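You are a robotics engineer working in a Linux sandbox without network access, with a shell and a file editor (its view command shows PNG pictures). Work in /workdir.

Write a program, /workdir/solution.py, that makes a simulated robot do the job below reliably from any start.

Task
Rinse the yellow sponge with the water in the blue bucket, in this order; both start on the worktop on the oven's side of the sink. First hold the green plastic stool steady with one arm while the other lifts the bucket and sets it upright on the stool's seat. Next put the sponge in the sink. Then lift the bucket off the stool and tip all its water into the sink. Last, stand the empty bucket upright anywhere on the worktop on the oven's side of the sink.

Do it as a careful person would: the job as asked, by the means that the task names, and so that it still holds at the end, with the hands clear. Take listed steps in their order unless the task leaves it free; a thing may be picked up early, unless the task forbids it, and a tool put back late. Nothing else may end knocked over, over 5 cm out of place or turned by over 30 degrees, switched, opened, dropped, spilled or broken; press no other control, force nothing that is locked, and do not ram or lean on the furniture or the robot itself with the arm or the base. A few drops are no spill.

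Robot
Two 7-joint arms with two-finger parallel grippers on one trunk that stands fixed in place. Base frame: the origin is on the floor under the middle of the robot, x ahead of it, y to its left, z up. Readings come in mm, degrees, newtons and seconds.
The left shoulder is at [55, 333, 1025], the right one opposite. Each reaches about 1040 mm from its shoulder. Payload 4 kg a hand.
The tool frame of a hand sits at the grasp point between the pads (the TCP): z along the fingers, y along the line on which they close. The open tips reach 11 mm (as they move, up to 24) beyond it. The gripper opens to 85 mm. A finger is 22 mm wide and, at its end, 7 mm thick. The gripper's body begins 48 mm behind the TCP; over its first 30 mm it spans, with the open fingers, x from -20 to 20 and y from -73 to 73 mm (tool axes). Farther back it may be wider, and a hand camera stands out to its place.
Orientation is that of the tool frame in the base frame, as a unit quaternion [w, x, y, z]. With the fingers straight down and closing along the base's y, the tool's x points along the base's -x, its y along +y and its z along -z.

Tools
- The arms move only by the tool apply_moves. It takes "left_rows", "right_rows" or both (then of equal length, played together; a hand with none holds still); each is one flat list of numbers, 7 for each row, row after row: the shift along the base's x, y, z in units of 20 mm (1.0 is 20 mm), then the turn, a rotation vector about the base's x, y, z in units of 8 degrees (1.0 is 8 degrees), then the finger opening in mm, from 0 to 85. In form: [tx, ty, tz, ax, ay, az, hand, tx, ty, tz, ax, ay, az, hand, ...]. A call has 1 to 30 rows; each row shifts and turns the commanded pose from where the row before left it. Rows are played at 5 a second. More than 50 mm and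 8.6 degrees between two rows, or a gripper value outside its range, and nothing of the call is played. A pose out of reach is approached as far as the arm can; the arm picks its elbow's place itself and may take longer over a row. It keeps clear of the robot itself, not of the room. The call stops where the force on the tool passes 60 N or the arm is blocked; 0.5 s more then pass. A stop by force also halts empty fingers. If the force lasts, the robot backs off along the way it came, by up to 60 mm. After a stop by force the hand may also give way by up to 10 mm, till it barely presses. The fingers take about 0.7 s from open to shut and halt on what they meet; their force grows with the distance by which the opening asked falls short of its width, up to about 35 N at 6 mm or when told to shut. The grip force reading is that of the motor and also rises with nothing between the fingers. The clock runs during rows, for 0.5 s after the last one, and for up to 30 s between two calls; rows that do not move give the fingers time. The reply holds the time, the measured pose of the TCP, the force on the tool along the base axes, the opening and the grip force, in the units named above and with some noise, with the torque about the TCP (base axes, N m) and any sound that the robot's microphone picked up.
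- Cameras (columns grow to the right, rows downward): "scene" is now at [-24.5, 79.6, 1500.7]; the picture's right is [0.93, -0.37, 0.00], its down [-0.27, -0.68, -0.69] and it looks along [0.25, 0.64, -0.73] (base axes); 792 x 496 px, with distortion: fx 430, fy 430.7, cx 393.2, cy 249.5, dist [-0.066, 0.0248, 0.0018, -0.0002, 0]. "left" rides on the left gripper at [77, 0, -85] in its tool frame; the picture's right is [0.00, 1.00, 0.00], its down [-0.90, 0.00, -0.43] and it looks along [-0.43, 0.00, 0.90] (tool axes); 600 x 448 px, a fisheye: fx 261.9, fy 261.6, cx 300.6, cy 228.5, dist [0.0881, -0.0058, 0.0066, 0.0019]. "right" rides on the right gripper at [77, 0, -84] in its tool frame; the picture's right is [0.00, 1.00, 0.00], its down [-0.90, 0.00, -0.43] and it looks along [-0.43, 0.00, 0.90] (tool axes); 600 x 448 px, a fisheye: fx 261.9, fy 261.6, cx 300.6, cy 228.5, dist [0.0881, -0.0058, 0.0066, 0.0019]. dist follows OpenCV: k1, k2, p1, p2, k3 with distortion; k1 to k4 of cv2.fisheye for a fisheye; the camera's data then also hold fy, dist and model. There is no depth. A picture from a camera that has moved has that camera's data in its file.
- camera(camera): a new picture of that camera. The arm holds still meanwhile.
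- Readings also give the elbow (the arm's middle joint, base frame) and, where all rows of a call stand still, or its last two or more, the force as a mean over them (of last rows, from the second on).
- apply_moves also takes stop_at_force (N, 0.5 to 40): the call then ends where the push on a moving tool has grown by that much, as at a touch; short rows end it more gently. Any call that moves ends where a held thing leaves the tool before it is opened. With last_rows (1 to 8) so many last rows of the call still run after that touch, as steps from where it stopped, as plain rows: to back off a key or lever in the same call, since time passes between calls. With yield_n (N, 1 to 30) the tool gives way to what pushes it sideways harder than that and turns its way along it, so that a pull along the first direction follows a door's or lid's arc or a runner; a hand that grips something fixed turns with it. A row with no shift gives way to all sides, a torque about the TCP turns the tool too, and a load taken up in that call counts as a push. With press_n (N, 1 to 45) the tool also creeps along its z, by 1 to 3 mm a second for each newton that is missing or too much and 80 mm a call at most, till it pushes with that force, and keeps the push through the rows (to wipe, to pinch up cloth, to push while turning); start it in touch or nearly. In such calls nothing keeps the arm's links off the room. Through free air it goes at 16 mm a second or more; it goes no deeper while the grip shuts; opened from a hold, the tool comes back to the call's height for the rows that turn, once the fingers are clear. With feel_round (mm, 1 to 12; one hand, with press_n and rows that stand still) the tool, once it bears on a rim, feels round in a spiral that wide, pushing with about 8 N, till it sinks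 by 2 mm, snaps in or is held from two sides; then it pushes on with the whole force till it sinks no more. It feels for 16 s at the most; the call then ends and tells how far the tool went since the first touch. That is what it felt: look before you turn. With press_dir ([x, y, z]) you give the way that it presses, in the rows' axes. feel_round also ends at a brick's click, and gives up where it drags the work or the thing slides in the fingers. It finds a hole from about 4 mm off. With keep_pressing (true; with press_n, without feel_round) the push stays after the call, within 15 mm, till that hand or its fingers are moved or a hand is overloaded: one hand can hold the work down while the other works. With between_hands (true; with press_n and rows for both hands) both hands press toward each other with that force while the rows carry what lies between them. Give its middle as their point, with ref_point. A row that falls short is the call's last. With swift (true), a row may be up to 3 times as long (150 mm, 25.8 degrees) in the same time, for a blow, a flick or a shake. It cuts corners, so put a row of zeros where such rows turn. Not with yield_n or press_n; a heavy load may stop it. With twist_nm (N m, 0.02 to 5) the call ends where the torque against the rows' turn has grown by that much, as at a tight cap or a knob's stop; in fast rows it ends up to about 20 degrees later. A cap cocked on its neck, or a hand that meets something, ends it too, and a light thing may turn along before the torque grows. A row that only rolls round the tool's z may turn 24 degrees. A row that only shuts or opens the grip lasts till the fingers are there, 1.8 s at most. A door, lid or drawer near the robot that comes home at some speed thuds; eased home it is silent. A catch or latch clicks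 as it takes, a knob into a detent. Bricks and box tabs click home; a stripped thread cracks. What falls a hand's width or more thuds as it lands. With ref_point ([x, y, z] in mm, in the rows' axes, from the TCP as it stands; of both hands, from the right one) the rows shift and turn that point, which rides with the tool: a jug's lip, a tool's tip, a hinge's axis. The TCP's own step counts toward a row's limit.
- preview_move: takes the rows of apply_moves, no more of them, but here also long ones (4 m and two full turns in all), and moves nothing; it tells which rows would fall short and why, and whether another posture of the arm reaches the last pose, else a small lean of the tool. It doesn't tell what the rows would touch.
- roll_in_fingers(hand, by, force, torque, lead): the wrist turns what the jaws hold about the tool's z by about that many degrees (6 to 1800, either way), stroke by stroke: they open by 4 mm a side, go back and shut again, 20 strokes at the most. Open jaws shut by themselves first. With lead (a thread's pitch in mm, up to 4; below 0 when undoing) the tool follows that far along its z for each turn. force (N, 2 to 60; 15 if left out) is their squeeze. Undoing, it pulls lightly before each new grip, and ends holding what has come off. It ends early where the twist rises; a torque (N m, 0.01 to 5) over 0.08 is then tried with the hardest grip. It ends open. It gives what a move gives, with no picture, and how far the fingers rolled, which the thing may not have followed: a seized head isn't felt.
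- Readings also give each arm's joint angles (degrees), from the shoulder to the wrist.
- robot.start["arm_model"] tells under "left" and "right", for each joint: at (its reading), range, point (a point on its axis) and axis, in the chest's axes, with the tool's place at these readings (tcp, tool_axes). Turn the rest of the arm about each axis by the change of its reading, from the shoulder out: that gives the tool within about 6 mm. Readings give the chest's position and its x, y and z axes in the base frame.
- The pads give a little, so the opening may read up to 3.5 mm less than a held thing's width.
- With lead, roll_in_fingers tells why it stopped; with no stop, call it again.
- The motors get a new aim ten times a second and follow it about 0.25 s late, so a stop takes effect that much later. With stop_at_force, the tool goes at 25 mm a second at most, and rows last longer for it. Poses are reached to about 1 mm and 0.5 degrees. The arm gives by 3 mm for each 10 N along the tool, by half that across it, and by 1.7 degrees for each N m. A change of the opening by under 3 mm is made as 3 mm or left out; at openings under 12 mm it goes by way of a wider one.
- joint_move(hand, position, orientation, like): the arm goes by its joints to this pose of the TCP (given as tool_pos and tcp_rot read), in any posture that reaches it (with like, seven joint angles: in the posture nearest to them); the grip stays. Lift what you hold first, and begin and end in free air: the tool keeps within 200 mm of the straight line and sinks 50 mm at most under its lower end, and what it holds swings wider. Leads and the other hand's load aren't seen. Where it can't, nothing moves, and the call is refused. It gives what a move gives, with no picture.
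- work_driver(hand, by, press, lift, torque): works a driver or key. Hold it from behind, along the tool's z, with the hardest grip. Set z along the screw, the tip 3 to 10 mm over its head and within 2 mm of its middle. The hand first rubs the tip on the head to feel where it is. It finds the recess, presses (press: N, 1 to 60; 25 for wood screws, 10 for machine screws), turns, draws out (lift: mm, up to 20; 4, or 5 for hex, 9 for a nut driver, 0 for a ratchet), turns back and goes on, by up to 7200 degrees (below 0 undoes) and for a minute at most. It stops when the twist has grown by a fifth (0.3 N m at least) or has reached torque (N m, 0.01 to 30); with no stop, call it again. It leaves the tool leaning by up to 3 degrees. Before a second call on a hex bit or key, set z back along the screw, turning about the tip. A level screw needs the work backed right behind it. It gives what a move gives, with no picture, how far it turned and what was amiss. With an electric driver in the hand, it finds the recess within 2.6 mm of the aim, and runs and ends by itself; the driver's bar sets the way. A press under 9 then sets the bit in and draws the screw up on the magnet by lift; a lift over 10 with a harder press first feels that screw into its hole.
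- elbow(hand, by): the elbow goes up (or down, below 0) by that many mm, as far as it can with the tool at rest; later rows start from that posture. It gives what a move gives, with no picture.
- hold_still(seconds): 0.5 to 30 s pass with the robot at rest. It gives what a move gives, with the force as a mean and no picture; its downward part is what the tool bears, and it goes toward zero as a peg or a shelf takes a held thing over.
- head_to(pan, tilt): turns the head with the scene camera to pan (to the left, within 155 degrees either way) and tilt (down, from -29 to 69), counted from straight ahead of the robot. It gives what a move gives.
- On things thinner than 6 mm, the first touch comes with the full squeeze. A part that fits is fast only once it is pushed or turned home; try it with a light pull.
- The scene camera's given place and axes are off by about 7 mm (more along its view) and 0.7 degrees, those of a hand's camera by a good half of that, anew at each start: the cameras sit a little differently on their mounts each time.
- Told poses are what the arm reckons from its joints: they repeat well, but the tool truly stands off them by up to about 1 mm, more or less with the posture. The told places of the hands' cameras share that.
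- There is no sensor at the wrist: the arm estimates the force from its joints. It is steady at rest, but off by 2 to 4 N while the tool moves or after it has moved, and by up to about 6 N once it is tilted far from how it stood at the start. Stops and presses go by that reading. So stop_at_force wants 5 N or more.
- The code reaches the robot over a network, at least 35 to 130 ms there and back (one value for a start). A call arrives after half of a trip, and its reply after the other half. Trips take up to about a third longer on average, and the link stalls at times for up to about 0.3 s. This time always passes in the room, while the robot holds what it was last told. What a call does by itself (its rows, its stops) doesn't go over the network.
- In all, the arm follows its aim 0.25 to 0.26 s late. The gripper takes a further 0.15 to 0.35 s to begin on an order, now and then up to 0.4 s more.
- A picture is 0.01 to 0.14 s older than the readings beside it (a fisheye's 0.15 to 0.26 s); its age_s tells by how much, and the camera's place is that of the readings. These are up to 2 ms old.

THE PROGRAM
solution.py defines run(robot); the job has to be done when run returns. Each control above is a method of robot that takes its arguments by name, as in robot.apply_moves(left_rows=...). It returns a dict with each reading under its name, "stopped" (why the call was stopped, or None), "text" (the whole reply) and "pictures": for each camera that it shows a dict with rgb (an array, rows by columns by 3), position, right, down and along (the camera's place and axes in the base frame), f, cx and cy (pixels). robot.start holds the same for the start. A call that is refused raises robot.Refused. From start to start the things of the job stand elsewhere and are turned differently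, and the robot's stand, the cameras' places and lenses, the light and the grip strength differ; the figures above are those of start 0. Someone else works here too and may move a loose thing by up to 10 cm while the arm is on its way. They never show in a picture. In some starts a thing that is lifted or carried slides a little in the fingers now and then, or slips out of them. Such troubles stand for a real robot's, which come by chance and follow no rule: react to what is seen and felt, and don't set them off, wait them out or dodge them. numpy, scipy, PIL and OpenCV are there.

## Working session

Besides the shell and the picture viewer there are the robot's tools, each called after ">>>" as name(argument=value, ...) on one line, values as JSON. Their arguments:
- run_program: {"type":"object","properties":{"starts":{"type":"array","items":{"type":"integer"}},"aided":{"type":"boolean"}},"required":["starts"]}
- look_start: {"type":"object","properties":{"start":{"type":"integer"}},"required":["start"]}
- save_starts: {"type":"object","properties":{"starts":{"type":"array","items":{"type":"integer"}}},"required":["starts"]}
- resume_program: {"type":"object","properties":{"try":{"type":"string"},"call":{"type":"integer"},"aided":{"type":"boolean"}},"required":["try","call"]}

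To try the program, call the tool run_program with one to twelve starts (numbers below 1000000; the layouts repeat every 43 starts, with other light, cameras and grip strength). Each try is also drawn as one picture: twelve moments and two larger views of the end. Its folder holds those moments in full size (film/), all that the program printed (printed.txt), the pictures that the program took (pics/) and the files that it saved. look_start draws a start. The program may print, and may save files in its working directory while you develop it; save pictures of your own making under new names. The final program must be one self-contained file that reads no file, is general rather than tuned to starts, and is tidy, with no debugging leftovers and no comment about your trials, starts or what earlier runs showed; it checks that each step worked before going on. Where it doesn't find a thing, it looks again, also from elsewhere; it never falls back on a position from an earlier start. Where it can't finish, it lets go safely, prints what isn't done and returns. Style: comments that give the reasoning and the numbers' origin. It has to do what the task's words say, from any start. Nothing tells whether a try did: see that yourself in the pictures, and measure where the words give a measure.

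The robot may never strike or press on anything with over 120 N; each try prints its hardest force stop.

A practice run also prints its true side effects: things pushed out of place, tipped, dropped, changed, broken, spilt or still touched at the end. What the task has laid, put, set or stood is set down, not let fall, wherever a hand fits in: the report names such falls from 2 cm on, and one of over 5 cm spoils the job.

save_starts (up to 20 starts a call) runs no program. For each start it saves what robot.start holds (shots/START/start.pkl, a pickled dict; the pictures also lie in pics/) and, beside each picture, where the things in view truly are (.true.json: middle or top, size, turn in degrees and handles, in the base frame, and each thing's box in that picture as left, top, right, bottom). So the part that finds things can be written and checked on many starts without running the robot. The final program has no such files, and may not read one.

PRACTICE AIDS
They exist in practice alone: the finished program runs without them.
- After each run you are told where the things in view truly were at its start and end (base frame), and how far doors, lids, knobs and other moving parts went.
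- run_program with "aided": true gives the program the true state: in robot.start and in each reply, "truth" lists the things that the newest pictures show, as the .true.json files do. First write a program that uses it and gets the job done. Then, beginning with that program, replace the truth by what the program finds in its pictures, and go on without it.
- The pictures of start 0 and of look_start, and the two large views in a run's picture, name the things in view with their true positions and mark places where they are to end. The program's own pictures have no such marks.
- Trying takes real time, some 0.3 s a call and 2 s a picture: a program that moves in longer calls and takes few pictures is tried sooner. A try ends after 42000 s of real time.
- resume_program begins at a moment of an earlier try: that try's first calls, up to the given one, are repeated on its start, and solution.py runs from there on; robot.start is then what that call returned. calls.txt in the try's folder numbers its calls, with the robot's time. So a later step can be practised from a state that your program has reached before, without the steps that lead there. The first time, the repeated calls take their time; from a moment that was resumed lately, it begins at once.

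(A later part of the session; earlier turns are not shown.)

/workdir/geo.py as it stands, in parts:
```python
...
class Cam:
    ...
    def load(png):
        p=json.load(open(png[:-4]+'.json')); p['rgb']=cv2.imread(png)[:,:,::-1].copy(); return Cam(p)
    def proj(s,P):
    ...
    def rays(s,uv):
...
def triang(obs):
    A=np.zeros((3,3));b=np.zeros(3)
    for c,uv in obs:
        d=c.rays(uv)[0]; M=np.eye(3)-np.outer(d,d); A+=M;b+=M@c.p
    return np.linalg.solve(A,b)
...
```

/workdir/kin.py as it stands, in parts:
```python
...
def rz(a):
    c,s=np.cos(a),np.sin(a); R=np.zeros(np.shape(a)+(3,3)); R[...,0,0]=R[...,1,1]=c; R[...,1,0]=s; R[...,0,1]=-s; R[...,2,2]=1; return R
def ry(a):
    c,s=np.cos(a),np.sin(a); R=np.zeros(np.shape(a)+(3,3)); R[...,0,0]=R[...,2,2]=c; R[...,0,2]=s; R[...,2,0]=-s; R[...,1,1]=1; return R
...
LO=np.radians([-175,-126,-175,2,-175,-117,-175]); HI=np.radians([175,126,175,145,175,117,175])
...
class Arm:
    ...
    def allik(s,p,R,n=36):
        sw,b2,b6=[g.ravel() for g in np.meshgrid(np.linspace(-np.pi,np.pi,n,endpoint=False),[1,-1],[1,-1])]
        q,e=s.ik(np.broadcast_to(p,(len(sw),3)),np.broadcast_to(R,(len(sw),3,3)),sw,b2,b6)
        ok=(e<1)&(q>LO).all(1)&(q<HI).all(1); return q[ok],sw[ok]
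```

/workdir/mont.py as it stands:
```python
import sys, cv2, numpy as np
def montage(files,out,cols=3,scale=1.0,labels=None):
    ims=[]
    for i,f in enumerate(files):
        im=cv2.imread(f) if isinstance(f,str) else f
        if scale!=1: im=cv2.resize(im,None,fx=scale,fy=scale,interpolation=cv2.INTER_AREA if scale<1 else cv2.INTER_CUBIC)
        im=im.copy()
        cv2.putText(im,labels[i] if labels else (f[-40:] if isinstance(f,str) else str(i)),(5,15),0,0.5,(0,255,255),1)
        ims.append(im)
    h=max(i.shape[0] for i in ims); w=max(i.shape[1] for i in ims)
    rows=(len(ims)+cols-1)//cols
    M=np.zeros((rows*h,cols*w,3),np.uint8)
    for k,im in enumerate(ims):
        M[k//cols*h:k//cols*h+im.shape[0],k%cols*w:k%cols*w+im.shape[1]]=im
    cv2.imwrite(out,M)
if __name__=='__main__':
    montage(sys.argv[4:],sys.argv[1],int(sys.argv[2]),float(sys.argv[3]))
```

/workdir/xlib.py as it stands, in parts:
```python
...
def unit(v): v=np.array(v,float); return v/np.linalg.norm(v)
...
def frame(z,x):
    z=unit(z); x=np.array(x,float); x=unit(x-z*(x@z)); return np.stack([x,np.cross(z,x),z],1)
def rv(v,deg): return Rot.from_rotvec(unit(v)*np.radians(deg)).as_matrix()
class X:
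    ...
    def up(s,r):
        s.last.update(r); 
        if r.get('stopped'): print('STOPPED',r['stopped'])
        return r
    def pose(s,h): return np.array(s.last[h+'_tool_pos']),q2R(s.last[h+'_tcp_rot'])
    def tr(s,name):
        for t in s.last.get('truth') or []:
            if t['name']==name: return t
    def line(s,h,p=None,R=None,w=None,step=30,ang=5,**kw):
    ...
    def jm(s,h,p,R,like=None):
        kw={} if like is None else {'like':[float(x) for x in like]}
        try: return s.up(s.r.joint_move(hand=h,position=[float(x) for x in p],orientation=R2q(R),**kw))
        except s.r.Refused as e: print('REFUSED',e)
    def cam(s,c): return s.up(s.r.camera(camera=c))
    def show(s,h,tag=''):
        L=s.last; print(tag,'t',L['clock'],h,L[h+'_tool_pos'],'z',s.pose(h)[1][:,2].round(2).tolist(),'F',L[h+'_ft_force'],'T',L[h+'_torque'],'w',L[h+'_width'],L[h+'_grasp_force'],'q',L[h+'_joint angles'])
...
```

View /workdir/v/a.png

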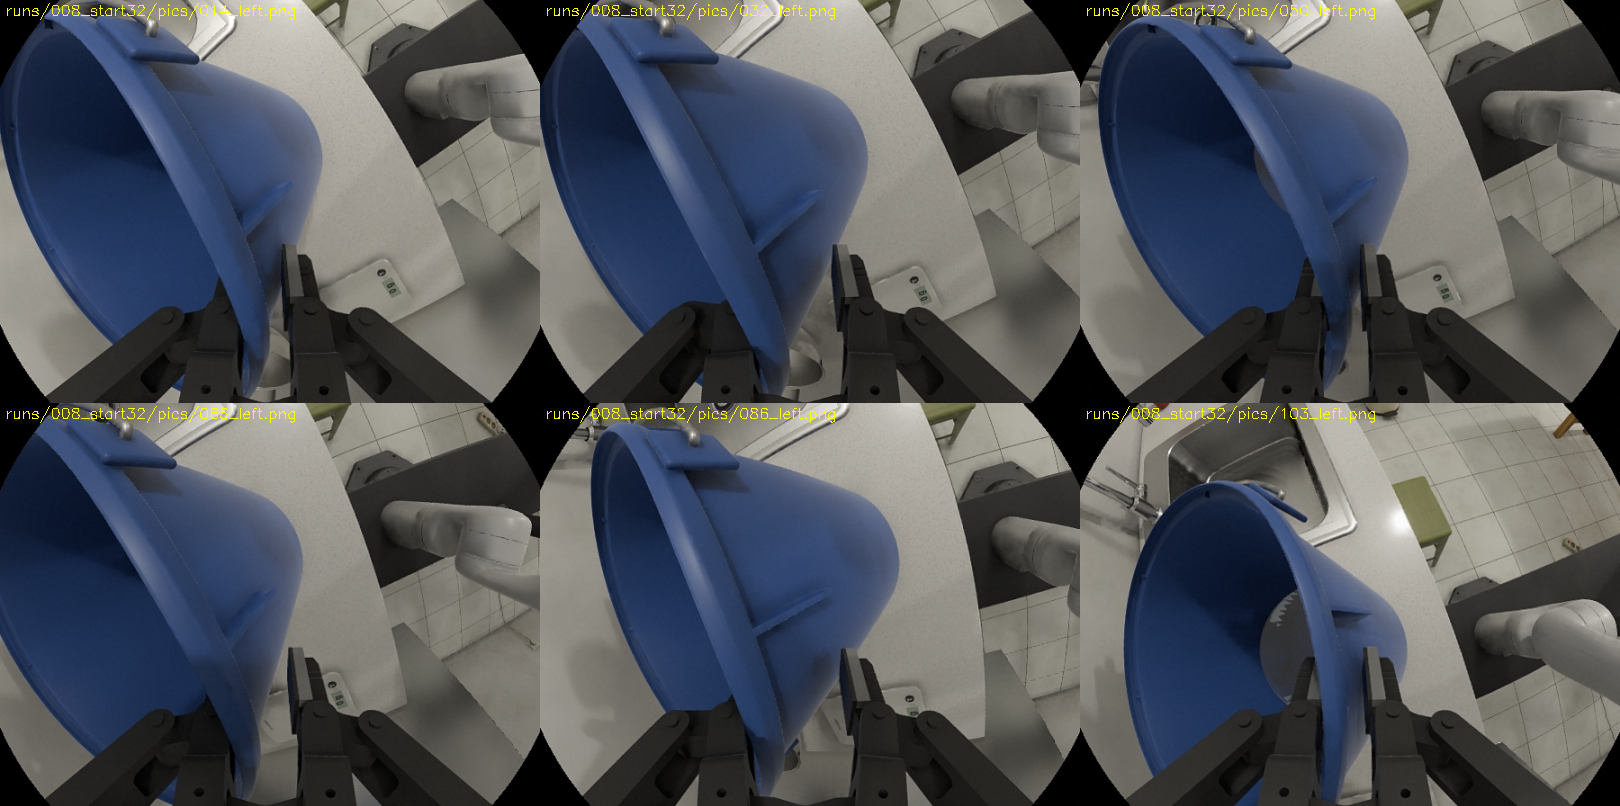

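```bash
cd /workdir; cat >> xlib.py <<'E'
def follow(x,h,poses,**kw):
    p,R=x.pose(h); rows=[]
    for p1,R1 in poses:
        d=p1-p; a=np.degrees(Rot.from_matrix(R1@R.T).as_rotvec()); n=max(1,int(np.ceil(max(np.linalg.norm(d)/15,np.linalg.norm(a)/3))))
        rows+=[[float(v) for v in np.r_[d/n/20,a/n/8,x.w[h]]]]*n; p,R=p1,R1
    for i in range(0,len(rows),30):
        r=x.up(x.r.apply_moves(**{h+'_rows':sum(rows[i:i+30],[])},**kw))
        for l in r['text'].split('\n'):
            if 'reach' in l or 'sound' in l or 'hear' in l: print('   !',l)
        if r.get('stopped'): break
def bstate(x,h,tag,wait=0.6):
    r=x.up(x.r.hold_still(seconds=wait)); L=x.last
    b=x.tr('bucket'); print(tag,'t',L['clock'],'F',L[h+'_ft_force'],'T',L[h+'_torque'],'w',L[h+'_width'],'| bucket',b and [b[k] for k in('centre','yaw','tilt')], (x.tr('bucket handle') or {}).get('now'),[l for l in r['text'].split('\n') if 'sound' in l or 'hear' in l] or '')
E
cat > e4.py <<'E'
def best(A,p,R,q0):
    Q,sw=A.allik(p,R); m=np.minimum(Q-LO,HI-Q).min(1)
    c=-np.minimum(m,0.3)*10+np.abs(sw)*.5+np.abs(Q-q0).sum(1)*.05
    return Q[c.argmin()]
def run(robot):
    x=X(robot); h='left'; A=Arm(h); D=np.radians
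    x.up(robot.head_to(pan=55,tilt=38)); x.cam('scene')
    bb=x.tr('bucket'); b=np.r_[bb['centre'][:2],910.]; sink=np.array(x.tr('sink bowl inside')['top'])
    x.line(h,[380,520,1270])
    az=D(AZ(bb['yaw'])); depth=30
    B=rz(az); z=unit([-.12,0,-1]); G=np.array([137,0,265.])+z*depth; RG=frame(z,[0,-1,0])
    tool=lambda b,B:(b+B@G,B@RG)
    g,R=tool(b,B); pre=g-R[:,2]*75
    x.line(h,pre,R,w=60); x.line(h,g,R,step=15); x.line(h,w=0); bstate(x,h,'grip'); x.cam(h)
    E=np.array([-98,0,0.]); e=b+B@E
    def at(P,p,a,th): B=rz(a)@ry(-D(th)); return tool(p-B@P,B)
    follow(x,h,[at(E,e,az,t) for t in range(5,36,5)]); bstate(x,h,'rolled')
    follow(x,h,[at(E,e+[0,0,60],az,35)]); bstate(x,h,'lifted'); x.cam(h)
    L=np.array([-140,0,265.]); lip=sink+[-60,-105,0]; a=D(-25)
    follow(x,h,[at(L,lip+[0,0,400],a,35)]); bstate(x,h,'over'); x.cam('scene')
    for th in (50,60,65,70,75,80,85,90,100,110,120):
        zl=max(940,935+265*np.cos(D(th))+0)
        follow(x,h,[at(L,np.r_[lip[:2],zl],a,th)]); bstate(x,h,f'tilt {th}',2); 
        if th in(70,80,100): x.cam('scene'); x.cam(h)
    for th in (100,80,60,35):
        zl=max(940,935+265*np.cos(D(th))+0)
        follow(x,h,[at(L,np.r_[lip[:2],zl],a,th)]); bstate(x,h,f'tilt {th}')
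    follow(x,h,[tool(b+[0,0,50],B)]); bstate(x,h,'back')
    follow(x,h,[tool(b,B)]); bstate(x,h,'down'); x.line(h,w=60); x.line(h,pre,R); bstate(x,h,'free')
def AZ(yaw): return -15
E
cat xlib.py kin.py e4.py > solution.py
```

```text
(no output)
```

>>> run_program(starts=[40,32], aided=true)

```text
start 40: the program ran to its end; ended at 86 s after 61 calls; force stops 0; side effects: bucket tipped; bucket is still touched; picture: runs/009_start40/film.png
truly, at the start (base frame, mm): plastic stool middle [509.0, 295.0, 225.0], turned 160.0 degrees; bucket middle [284.0, 670.0, 1042.0], turned -90.0 degrees; green stool seat top [509.0, 295.0, 450.0], turned 160.0 degrees; sink bowl inside top [672.0, 793.0, 740.0], turned 0.0 degrees; sink bowl middle [672.0, 794.0, 752.0], turned 0.0 degrees; left baking unit worktop top [44.0, 788.0, 910.0], turned 0.0 degrees; bucket handle middle [152.0, 670.0, 1148.0], turned to 93.0 degrees (shut 93.0, open -93.0); kitchen scale tare button middle [-11.0, 574.0, 929.0], slid to -0.0 (shut 0.0, open 2.0)
truly, at the end (base frame, mm): plastic stool middle [509.0, 295.0, 225.0], turned 160.0 degrees; bucket middle [694.0, 640.0, 1060.0], turned -106.0 degrees; green stool seat top [509.0, 295.0, 450.0], turned 160.0 degrees; sponge middle [258.0, 915.0, 926.0]; sink bowl inside top [672.0, 793.0, 740.0], turned 0.0 degrees; sink bowl middle [672.0, 794.0, 752.0], turned 0.0 degrees; left baking unit worktop top [44.0, 788.0, 910.0], turned 0.0 degrees; bucket handle middle [541.0, 660.0, 990.0], turned to 93.0 degrees (shut 93.0, open -93.0); tap spout middle [673.0, 950.0, 1182.0], turned to 0.0 degrees (shut 0.0, open 60.0)
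truly, parts that move: bucket handle turns from 93 (shut) to -93 (open) degrees: 93 at the start, 65.3 to 93 on the way, 93 at the end; kitchen scale tare button slides from 0 (shut) to 2 (open) mm: -0 at the start, -0 to -0 on the way, -0 at the end; tap spout turns from 0 (shut) to 60 (open) degrees: 0 at the start, 0 to 0 on the way, 0 at the end; tap lever turns from 0 (shut) to 40 (open) degrees: -0 at the start, -0 to -0 on the way, -0 at the end
row 3: joint 6, 7 at its end (1 is at the shoulder); short by 16.0 mm and 2.0 degrees)
tilt 80 t 44.5 F [0.7, 0.8, -13.8] T [0.13, 0.1, -0.33] w 6.9 | bucket [[431.0, 655.0, 1091.0], -96.0, 52] 93.0 
   ! left hand out of reach, approached as far as the arm can: row 7 (row 7: joint 6, 7 at its end (1 is at the shoulder); short by 9.0 mm and 1.0 degrees)
tilt 85 t 49.8 F [-0.6, 0.9, -15.0] T [0.49, 0.09, -0.25] w 6.3 | bucket [[558.0, 642.0, 1079.0], -102.0, 64] 93.0 
tilt 90 t 54.9 F [-0.6, 0.2, -5.6] T [0.41, 0.17, 0.01] w 6.9 | bucket [[740.0, 621.0, 1089.0], -115.0, 92] 93.0 
tilt 100 t 59.5 F [-0.4, 0.5, -4.7] T [0.63, 0.43, -0.18] w 6.9 | bucket [[713.0, 633.0, 1105.0], -118.0, 101] 86.0 
tilt 110 t 63.5 F [1.1, 0.7, -6.8] T [0.47, 0.27, -0.32] w 6.9 | bucket [[685.0, 647.0, 1125.0], -122.0, 111] 75.3 
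tilt 120 t 67.6 F [-0.5, 0.4, -5.2] T [0.68, 0.55, -0.18] w 6.9 | bucket [[654.0, 661.0, 1136.0], -125.0, 121] 65.3 
tilt 100 t 71.4 F [0.0, 1.9, -6.9] T [0.3, 0.0, -0.44] w 7.2 | bucket [[713.0, 634.0, 1107.0], -118.0, 101] 70.1 
   ! left hand out of reach, approached as far as the arm can: row 7 (row 7: joint 7 at its end (1 is at the shoulder); short by 11.0 mm and 2.0 degrees)
tilt 80 t 74.9 F [-0.3, 1.6, -5.4] T [0.42, 0.14, -0.41] w 7.2 | bucket [[754.0, 614.0, 1099.0], -112.0, 83] 89.3 
   ! left hand out of reach, approached as far as the arm can: row 1 (row 1: joint 7 at its end (1 is at the shoulder); short by 13.0 mm and 3.0 degrees)
tilt 60 t 76.8 F [-0.4, 1.7, -5.5] T [0.41, 0.12, -0.41] w 7.2 | bucket [[754.0, 614.0, 1099.0], -112.0, 83] 89.3 
   ! left hand out of reach, approached as far as the arm can: row 1 (row 1: joint 7 at its end (1 is at the shoulder); short by 11.0 mm and 3.0 degrees)
tilt 35 t 78.8 F [-0.4, 1.6, -5.4] T [0.4, 0.14, -0.41] w 7.2 | bucket [[754.0, 614.0, 1099.0], -112.0, 83] 89.3 
   ! left hand out of reach, approached as far as the arm can: row 1 (row 1: joint 7 at its end (1 is at the shoulder); short by 8.0 mm and 3.0 degrees)
back t 80.7 F [-0.5, 1.8, -5.9] T [0.42, 0.08, -0.48] w 7.2 | bucket [[752.0, 614.0, 1098.0], -112.0, 83] 89.6 
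   ! left hand out of reach, approached as far as the arm can: row 1 (row 1: joint 7 at its end (1 is at the shoulder); short by 7.0 mm and 2.0 degrees)
down t 82.6 F [-0.3, 0.9, -5.6] T [0.39, 0.16, -0.28] w 7.2 | bucket [[748.0, 614.0, 1096.0], -111.0, 82] 90.1 
free t 86.0 F [-0.3, 1.0, -6.4] T [0.14, -0.36, -0.33] w 60.0 | bucket [[694.0, 640.0, 1060.0], -106.0, 66] 93.0

start 32: the program ran to its end; ended at 85 s after 60 calls; force stops 0; side effects: bucket tipped; bucket is still touched; picture: runs/009_start32/film.png
truly, at the start (base frame, mm): plastic stool middle [558.0, 320.0, 225.0], turned -1.0 degrees; bucket middle [238.0, 737.0, 1042.0], turned 96.0 degrees; green stool seat top [558.0, 320.0, 450.0], turned -1.0 degrees; sink bowl inside top [622.0, 793.0, 740.0], turned 0.0 degrees; sink bowl middle [622.0, 794.0, 752.0], turned 0.0 degrees; left baking unit worktop top [-6.0, 788.0, 910.0], turned 0.0 degrees; bucket handle middle [370.0, 750.0, 1148.0], turned to 93.0 degrees (shut 93.0, open -93.0)
truly, at the end (base frame, mm): plastic stool middle [558.0, 320.0, 225.0], turned -1.0 degrees; bucket middle [641.0, 652.0, 1065.0], turned 82.0 degrees; green stool seat top [558.0, 320.0, 450.0], turned -1.0 degrees; sponge middle [273.0, 950.0, 926.0]; sink bowl inside top [622.0, 793.0, 740.0], turned 0.0 degrees; sink bowl middle [622.0, 794.0, 752.0], turned 0.0 degrees; left baking unit worktop top [-6.0, 788.0, 910.0], turned 0.0 degrees; bucket handle middle [634.0, 711.0, 1224.0], turned to 93.0 degrees (shut 93.0, open -93.0); tap spout middle [623.0, 950.0, 1182.0], turned to 0.0 degrees (shut 0.0, open 60.0)
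truly, parts that move: bucket handle turns from 93 (shut) to -93 (open) degrees: 93 at the start, 88.6 to 93 on the way, 93 at the end; tap spout turns from 0 (shut) to 60 (open) degrees: 0 at the start, 0 to 0 on the way, 0 at the end; tap lever turns from 0 (shut) to 40 (open) degrees: -0 at the start, -0 to -0 on the way, -0 at the end
 out of reach, approached as far as the arm can: row 3 (row 3: joint 6, 7 at its end (1 is at the shoulder); short by 15.0 mm and 2.0 degrees)
tilt 75 t 39.8 F [0.7, -1.2, -12.1] T [0.2, 0.13, 0.22] w 19.6 | bucket [[395.0, 702.0, 1081.0], 84.0, 46] 92.4 
   ! left hand out of reach, approached as far as the arm can: row 4 (row 4: joint 6, 7 at its end (1 is at the shoulder); short by 9.0 mm and 1.0 degrees)
tilt 80 t 43.8 F [-0.2, -1.2, -13.0] T [0.21, 0.5, 0.22] w 19.6 | bucket [[466.0, 684.0, 1075.0], 80.0, 54] 92.4 
tilt 85 t 50.1 F [-0.3, -2.0, -12.1] T [0.37, 0.97, 0.46] w 28.3 | bucket [[652.0, 647.0, 1064.0], 72.0, 67] 89.2 
tilt 90 t 53.6 F [0.7, -1.5, -10.6] T [0.28, 1.21, 0.36] w 29.2 | bucket [[640.0, 651.0, 1052.0], 70.0, 71] 89.1 
tilt 100 t 57.6 F [-0.6, -1.2, -3.3] T [0.07, 0.62, 0.43] w 20.0 | bucket [[664.0, 641.0, 1103.0], 59.0, 101] 92.7 
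tilt 110 t 62.4 F [0.8, -0.9, -2.0] T [0.15, 0.9, 0.35] w 20.0 | bucket [[635.0, 654.0, 1107.0], 56.0, 109] 92.7 
tilt 120 t 66.5 F [1.1, -2.6, -1.8] T [-0.02, 0.86, 0.61] w 20.0 | bucket [[606.0, 667.0, 1127.0], 52.0, 121] 92.7 
tilt 100 t 70.4 F [-0.2, -1.5, -2.3] T [-0.01, 0.72, 0.36] w 20.0 | bucket [[662.0, 641.0, 1099.0], 59.0, 100] 92.7 
tilt 80 t 73.7 F [-0.4, -1.3, -1.4] T [0.1, 0.69, 0.26] w 19.6 | bucket [[705.0, 621.0, 1093.0], 66.0, 81] 92.8 
   ! left hand out of reach, approached as far as the arm can: row 1 (row 1: joint 7 at its end (1 is at the shoulder); short by 7.0 mm and 2.0 degrees)
tilt 60 t 76.3 F [-0.7, -1.3, -2.9] T [0.1, 0.49, 0.37] w 20.0 | bucket [[707.0, 619.0, 1093.0], 67.0, 80] 92.8 
   ! left hand out of reach, approached as far as the arm can: row 1 (row 1: joint 7 at its end (1 is at the shoulder); short by 11.0 mm and 3.0 degrees)
tilt 35 t 78.2 F [-0.9, -1.4, -3.0] T [0.1, 0.47, 0.37] w 20.0 | bucket [[707.0, 619.0, 1093.0], 67.0, 80] 92.8 
   ! left hand out of reach, approached as far as the arm can: row 1 (row 1: joint 7 at its end (1 is at the shoulder); short by 9.0 mm and 3.0 degrees)
back t 80.1 F [-1.2, -1.4, -2.4] T [0.09, 0.53, 0.37] w 19.6 | bucket [[705.0, 621.0, 1092.0], 67.0, 79] 92.8 
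   ! left hand out of reach, approached as far as the arm can: row 1 (row 1: joint 7 at its end (1 is at the shoulder); short by 8.0 mm and 2.0 degrees)
down t 82.0 F [-0.2, -0.2, -2.2] T [0.0, 0.57, 0.15] w 19.6 | bucket [[701.0, 621.0, 1091.0], 67.0, 79] 92.8 
free t 85.4 F [0.3, -1.8, 0.2] T [0.13, 0.46, 0.32] w 60.7 | bucket [[641.0, 652.0, 1065.0], 82.0, 59] 93.0
```

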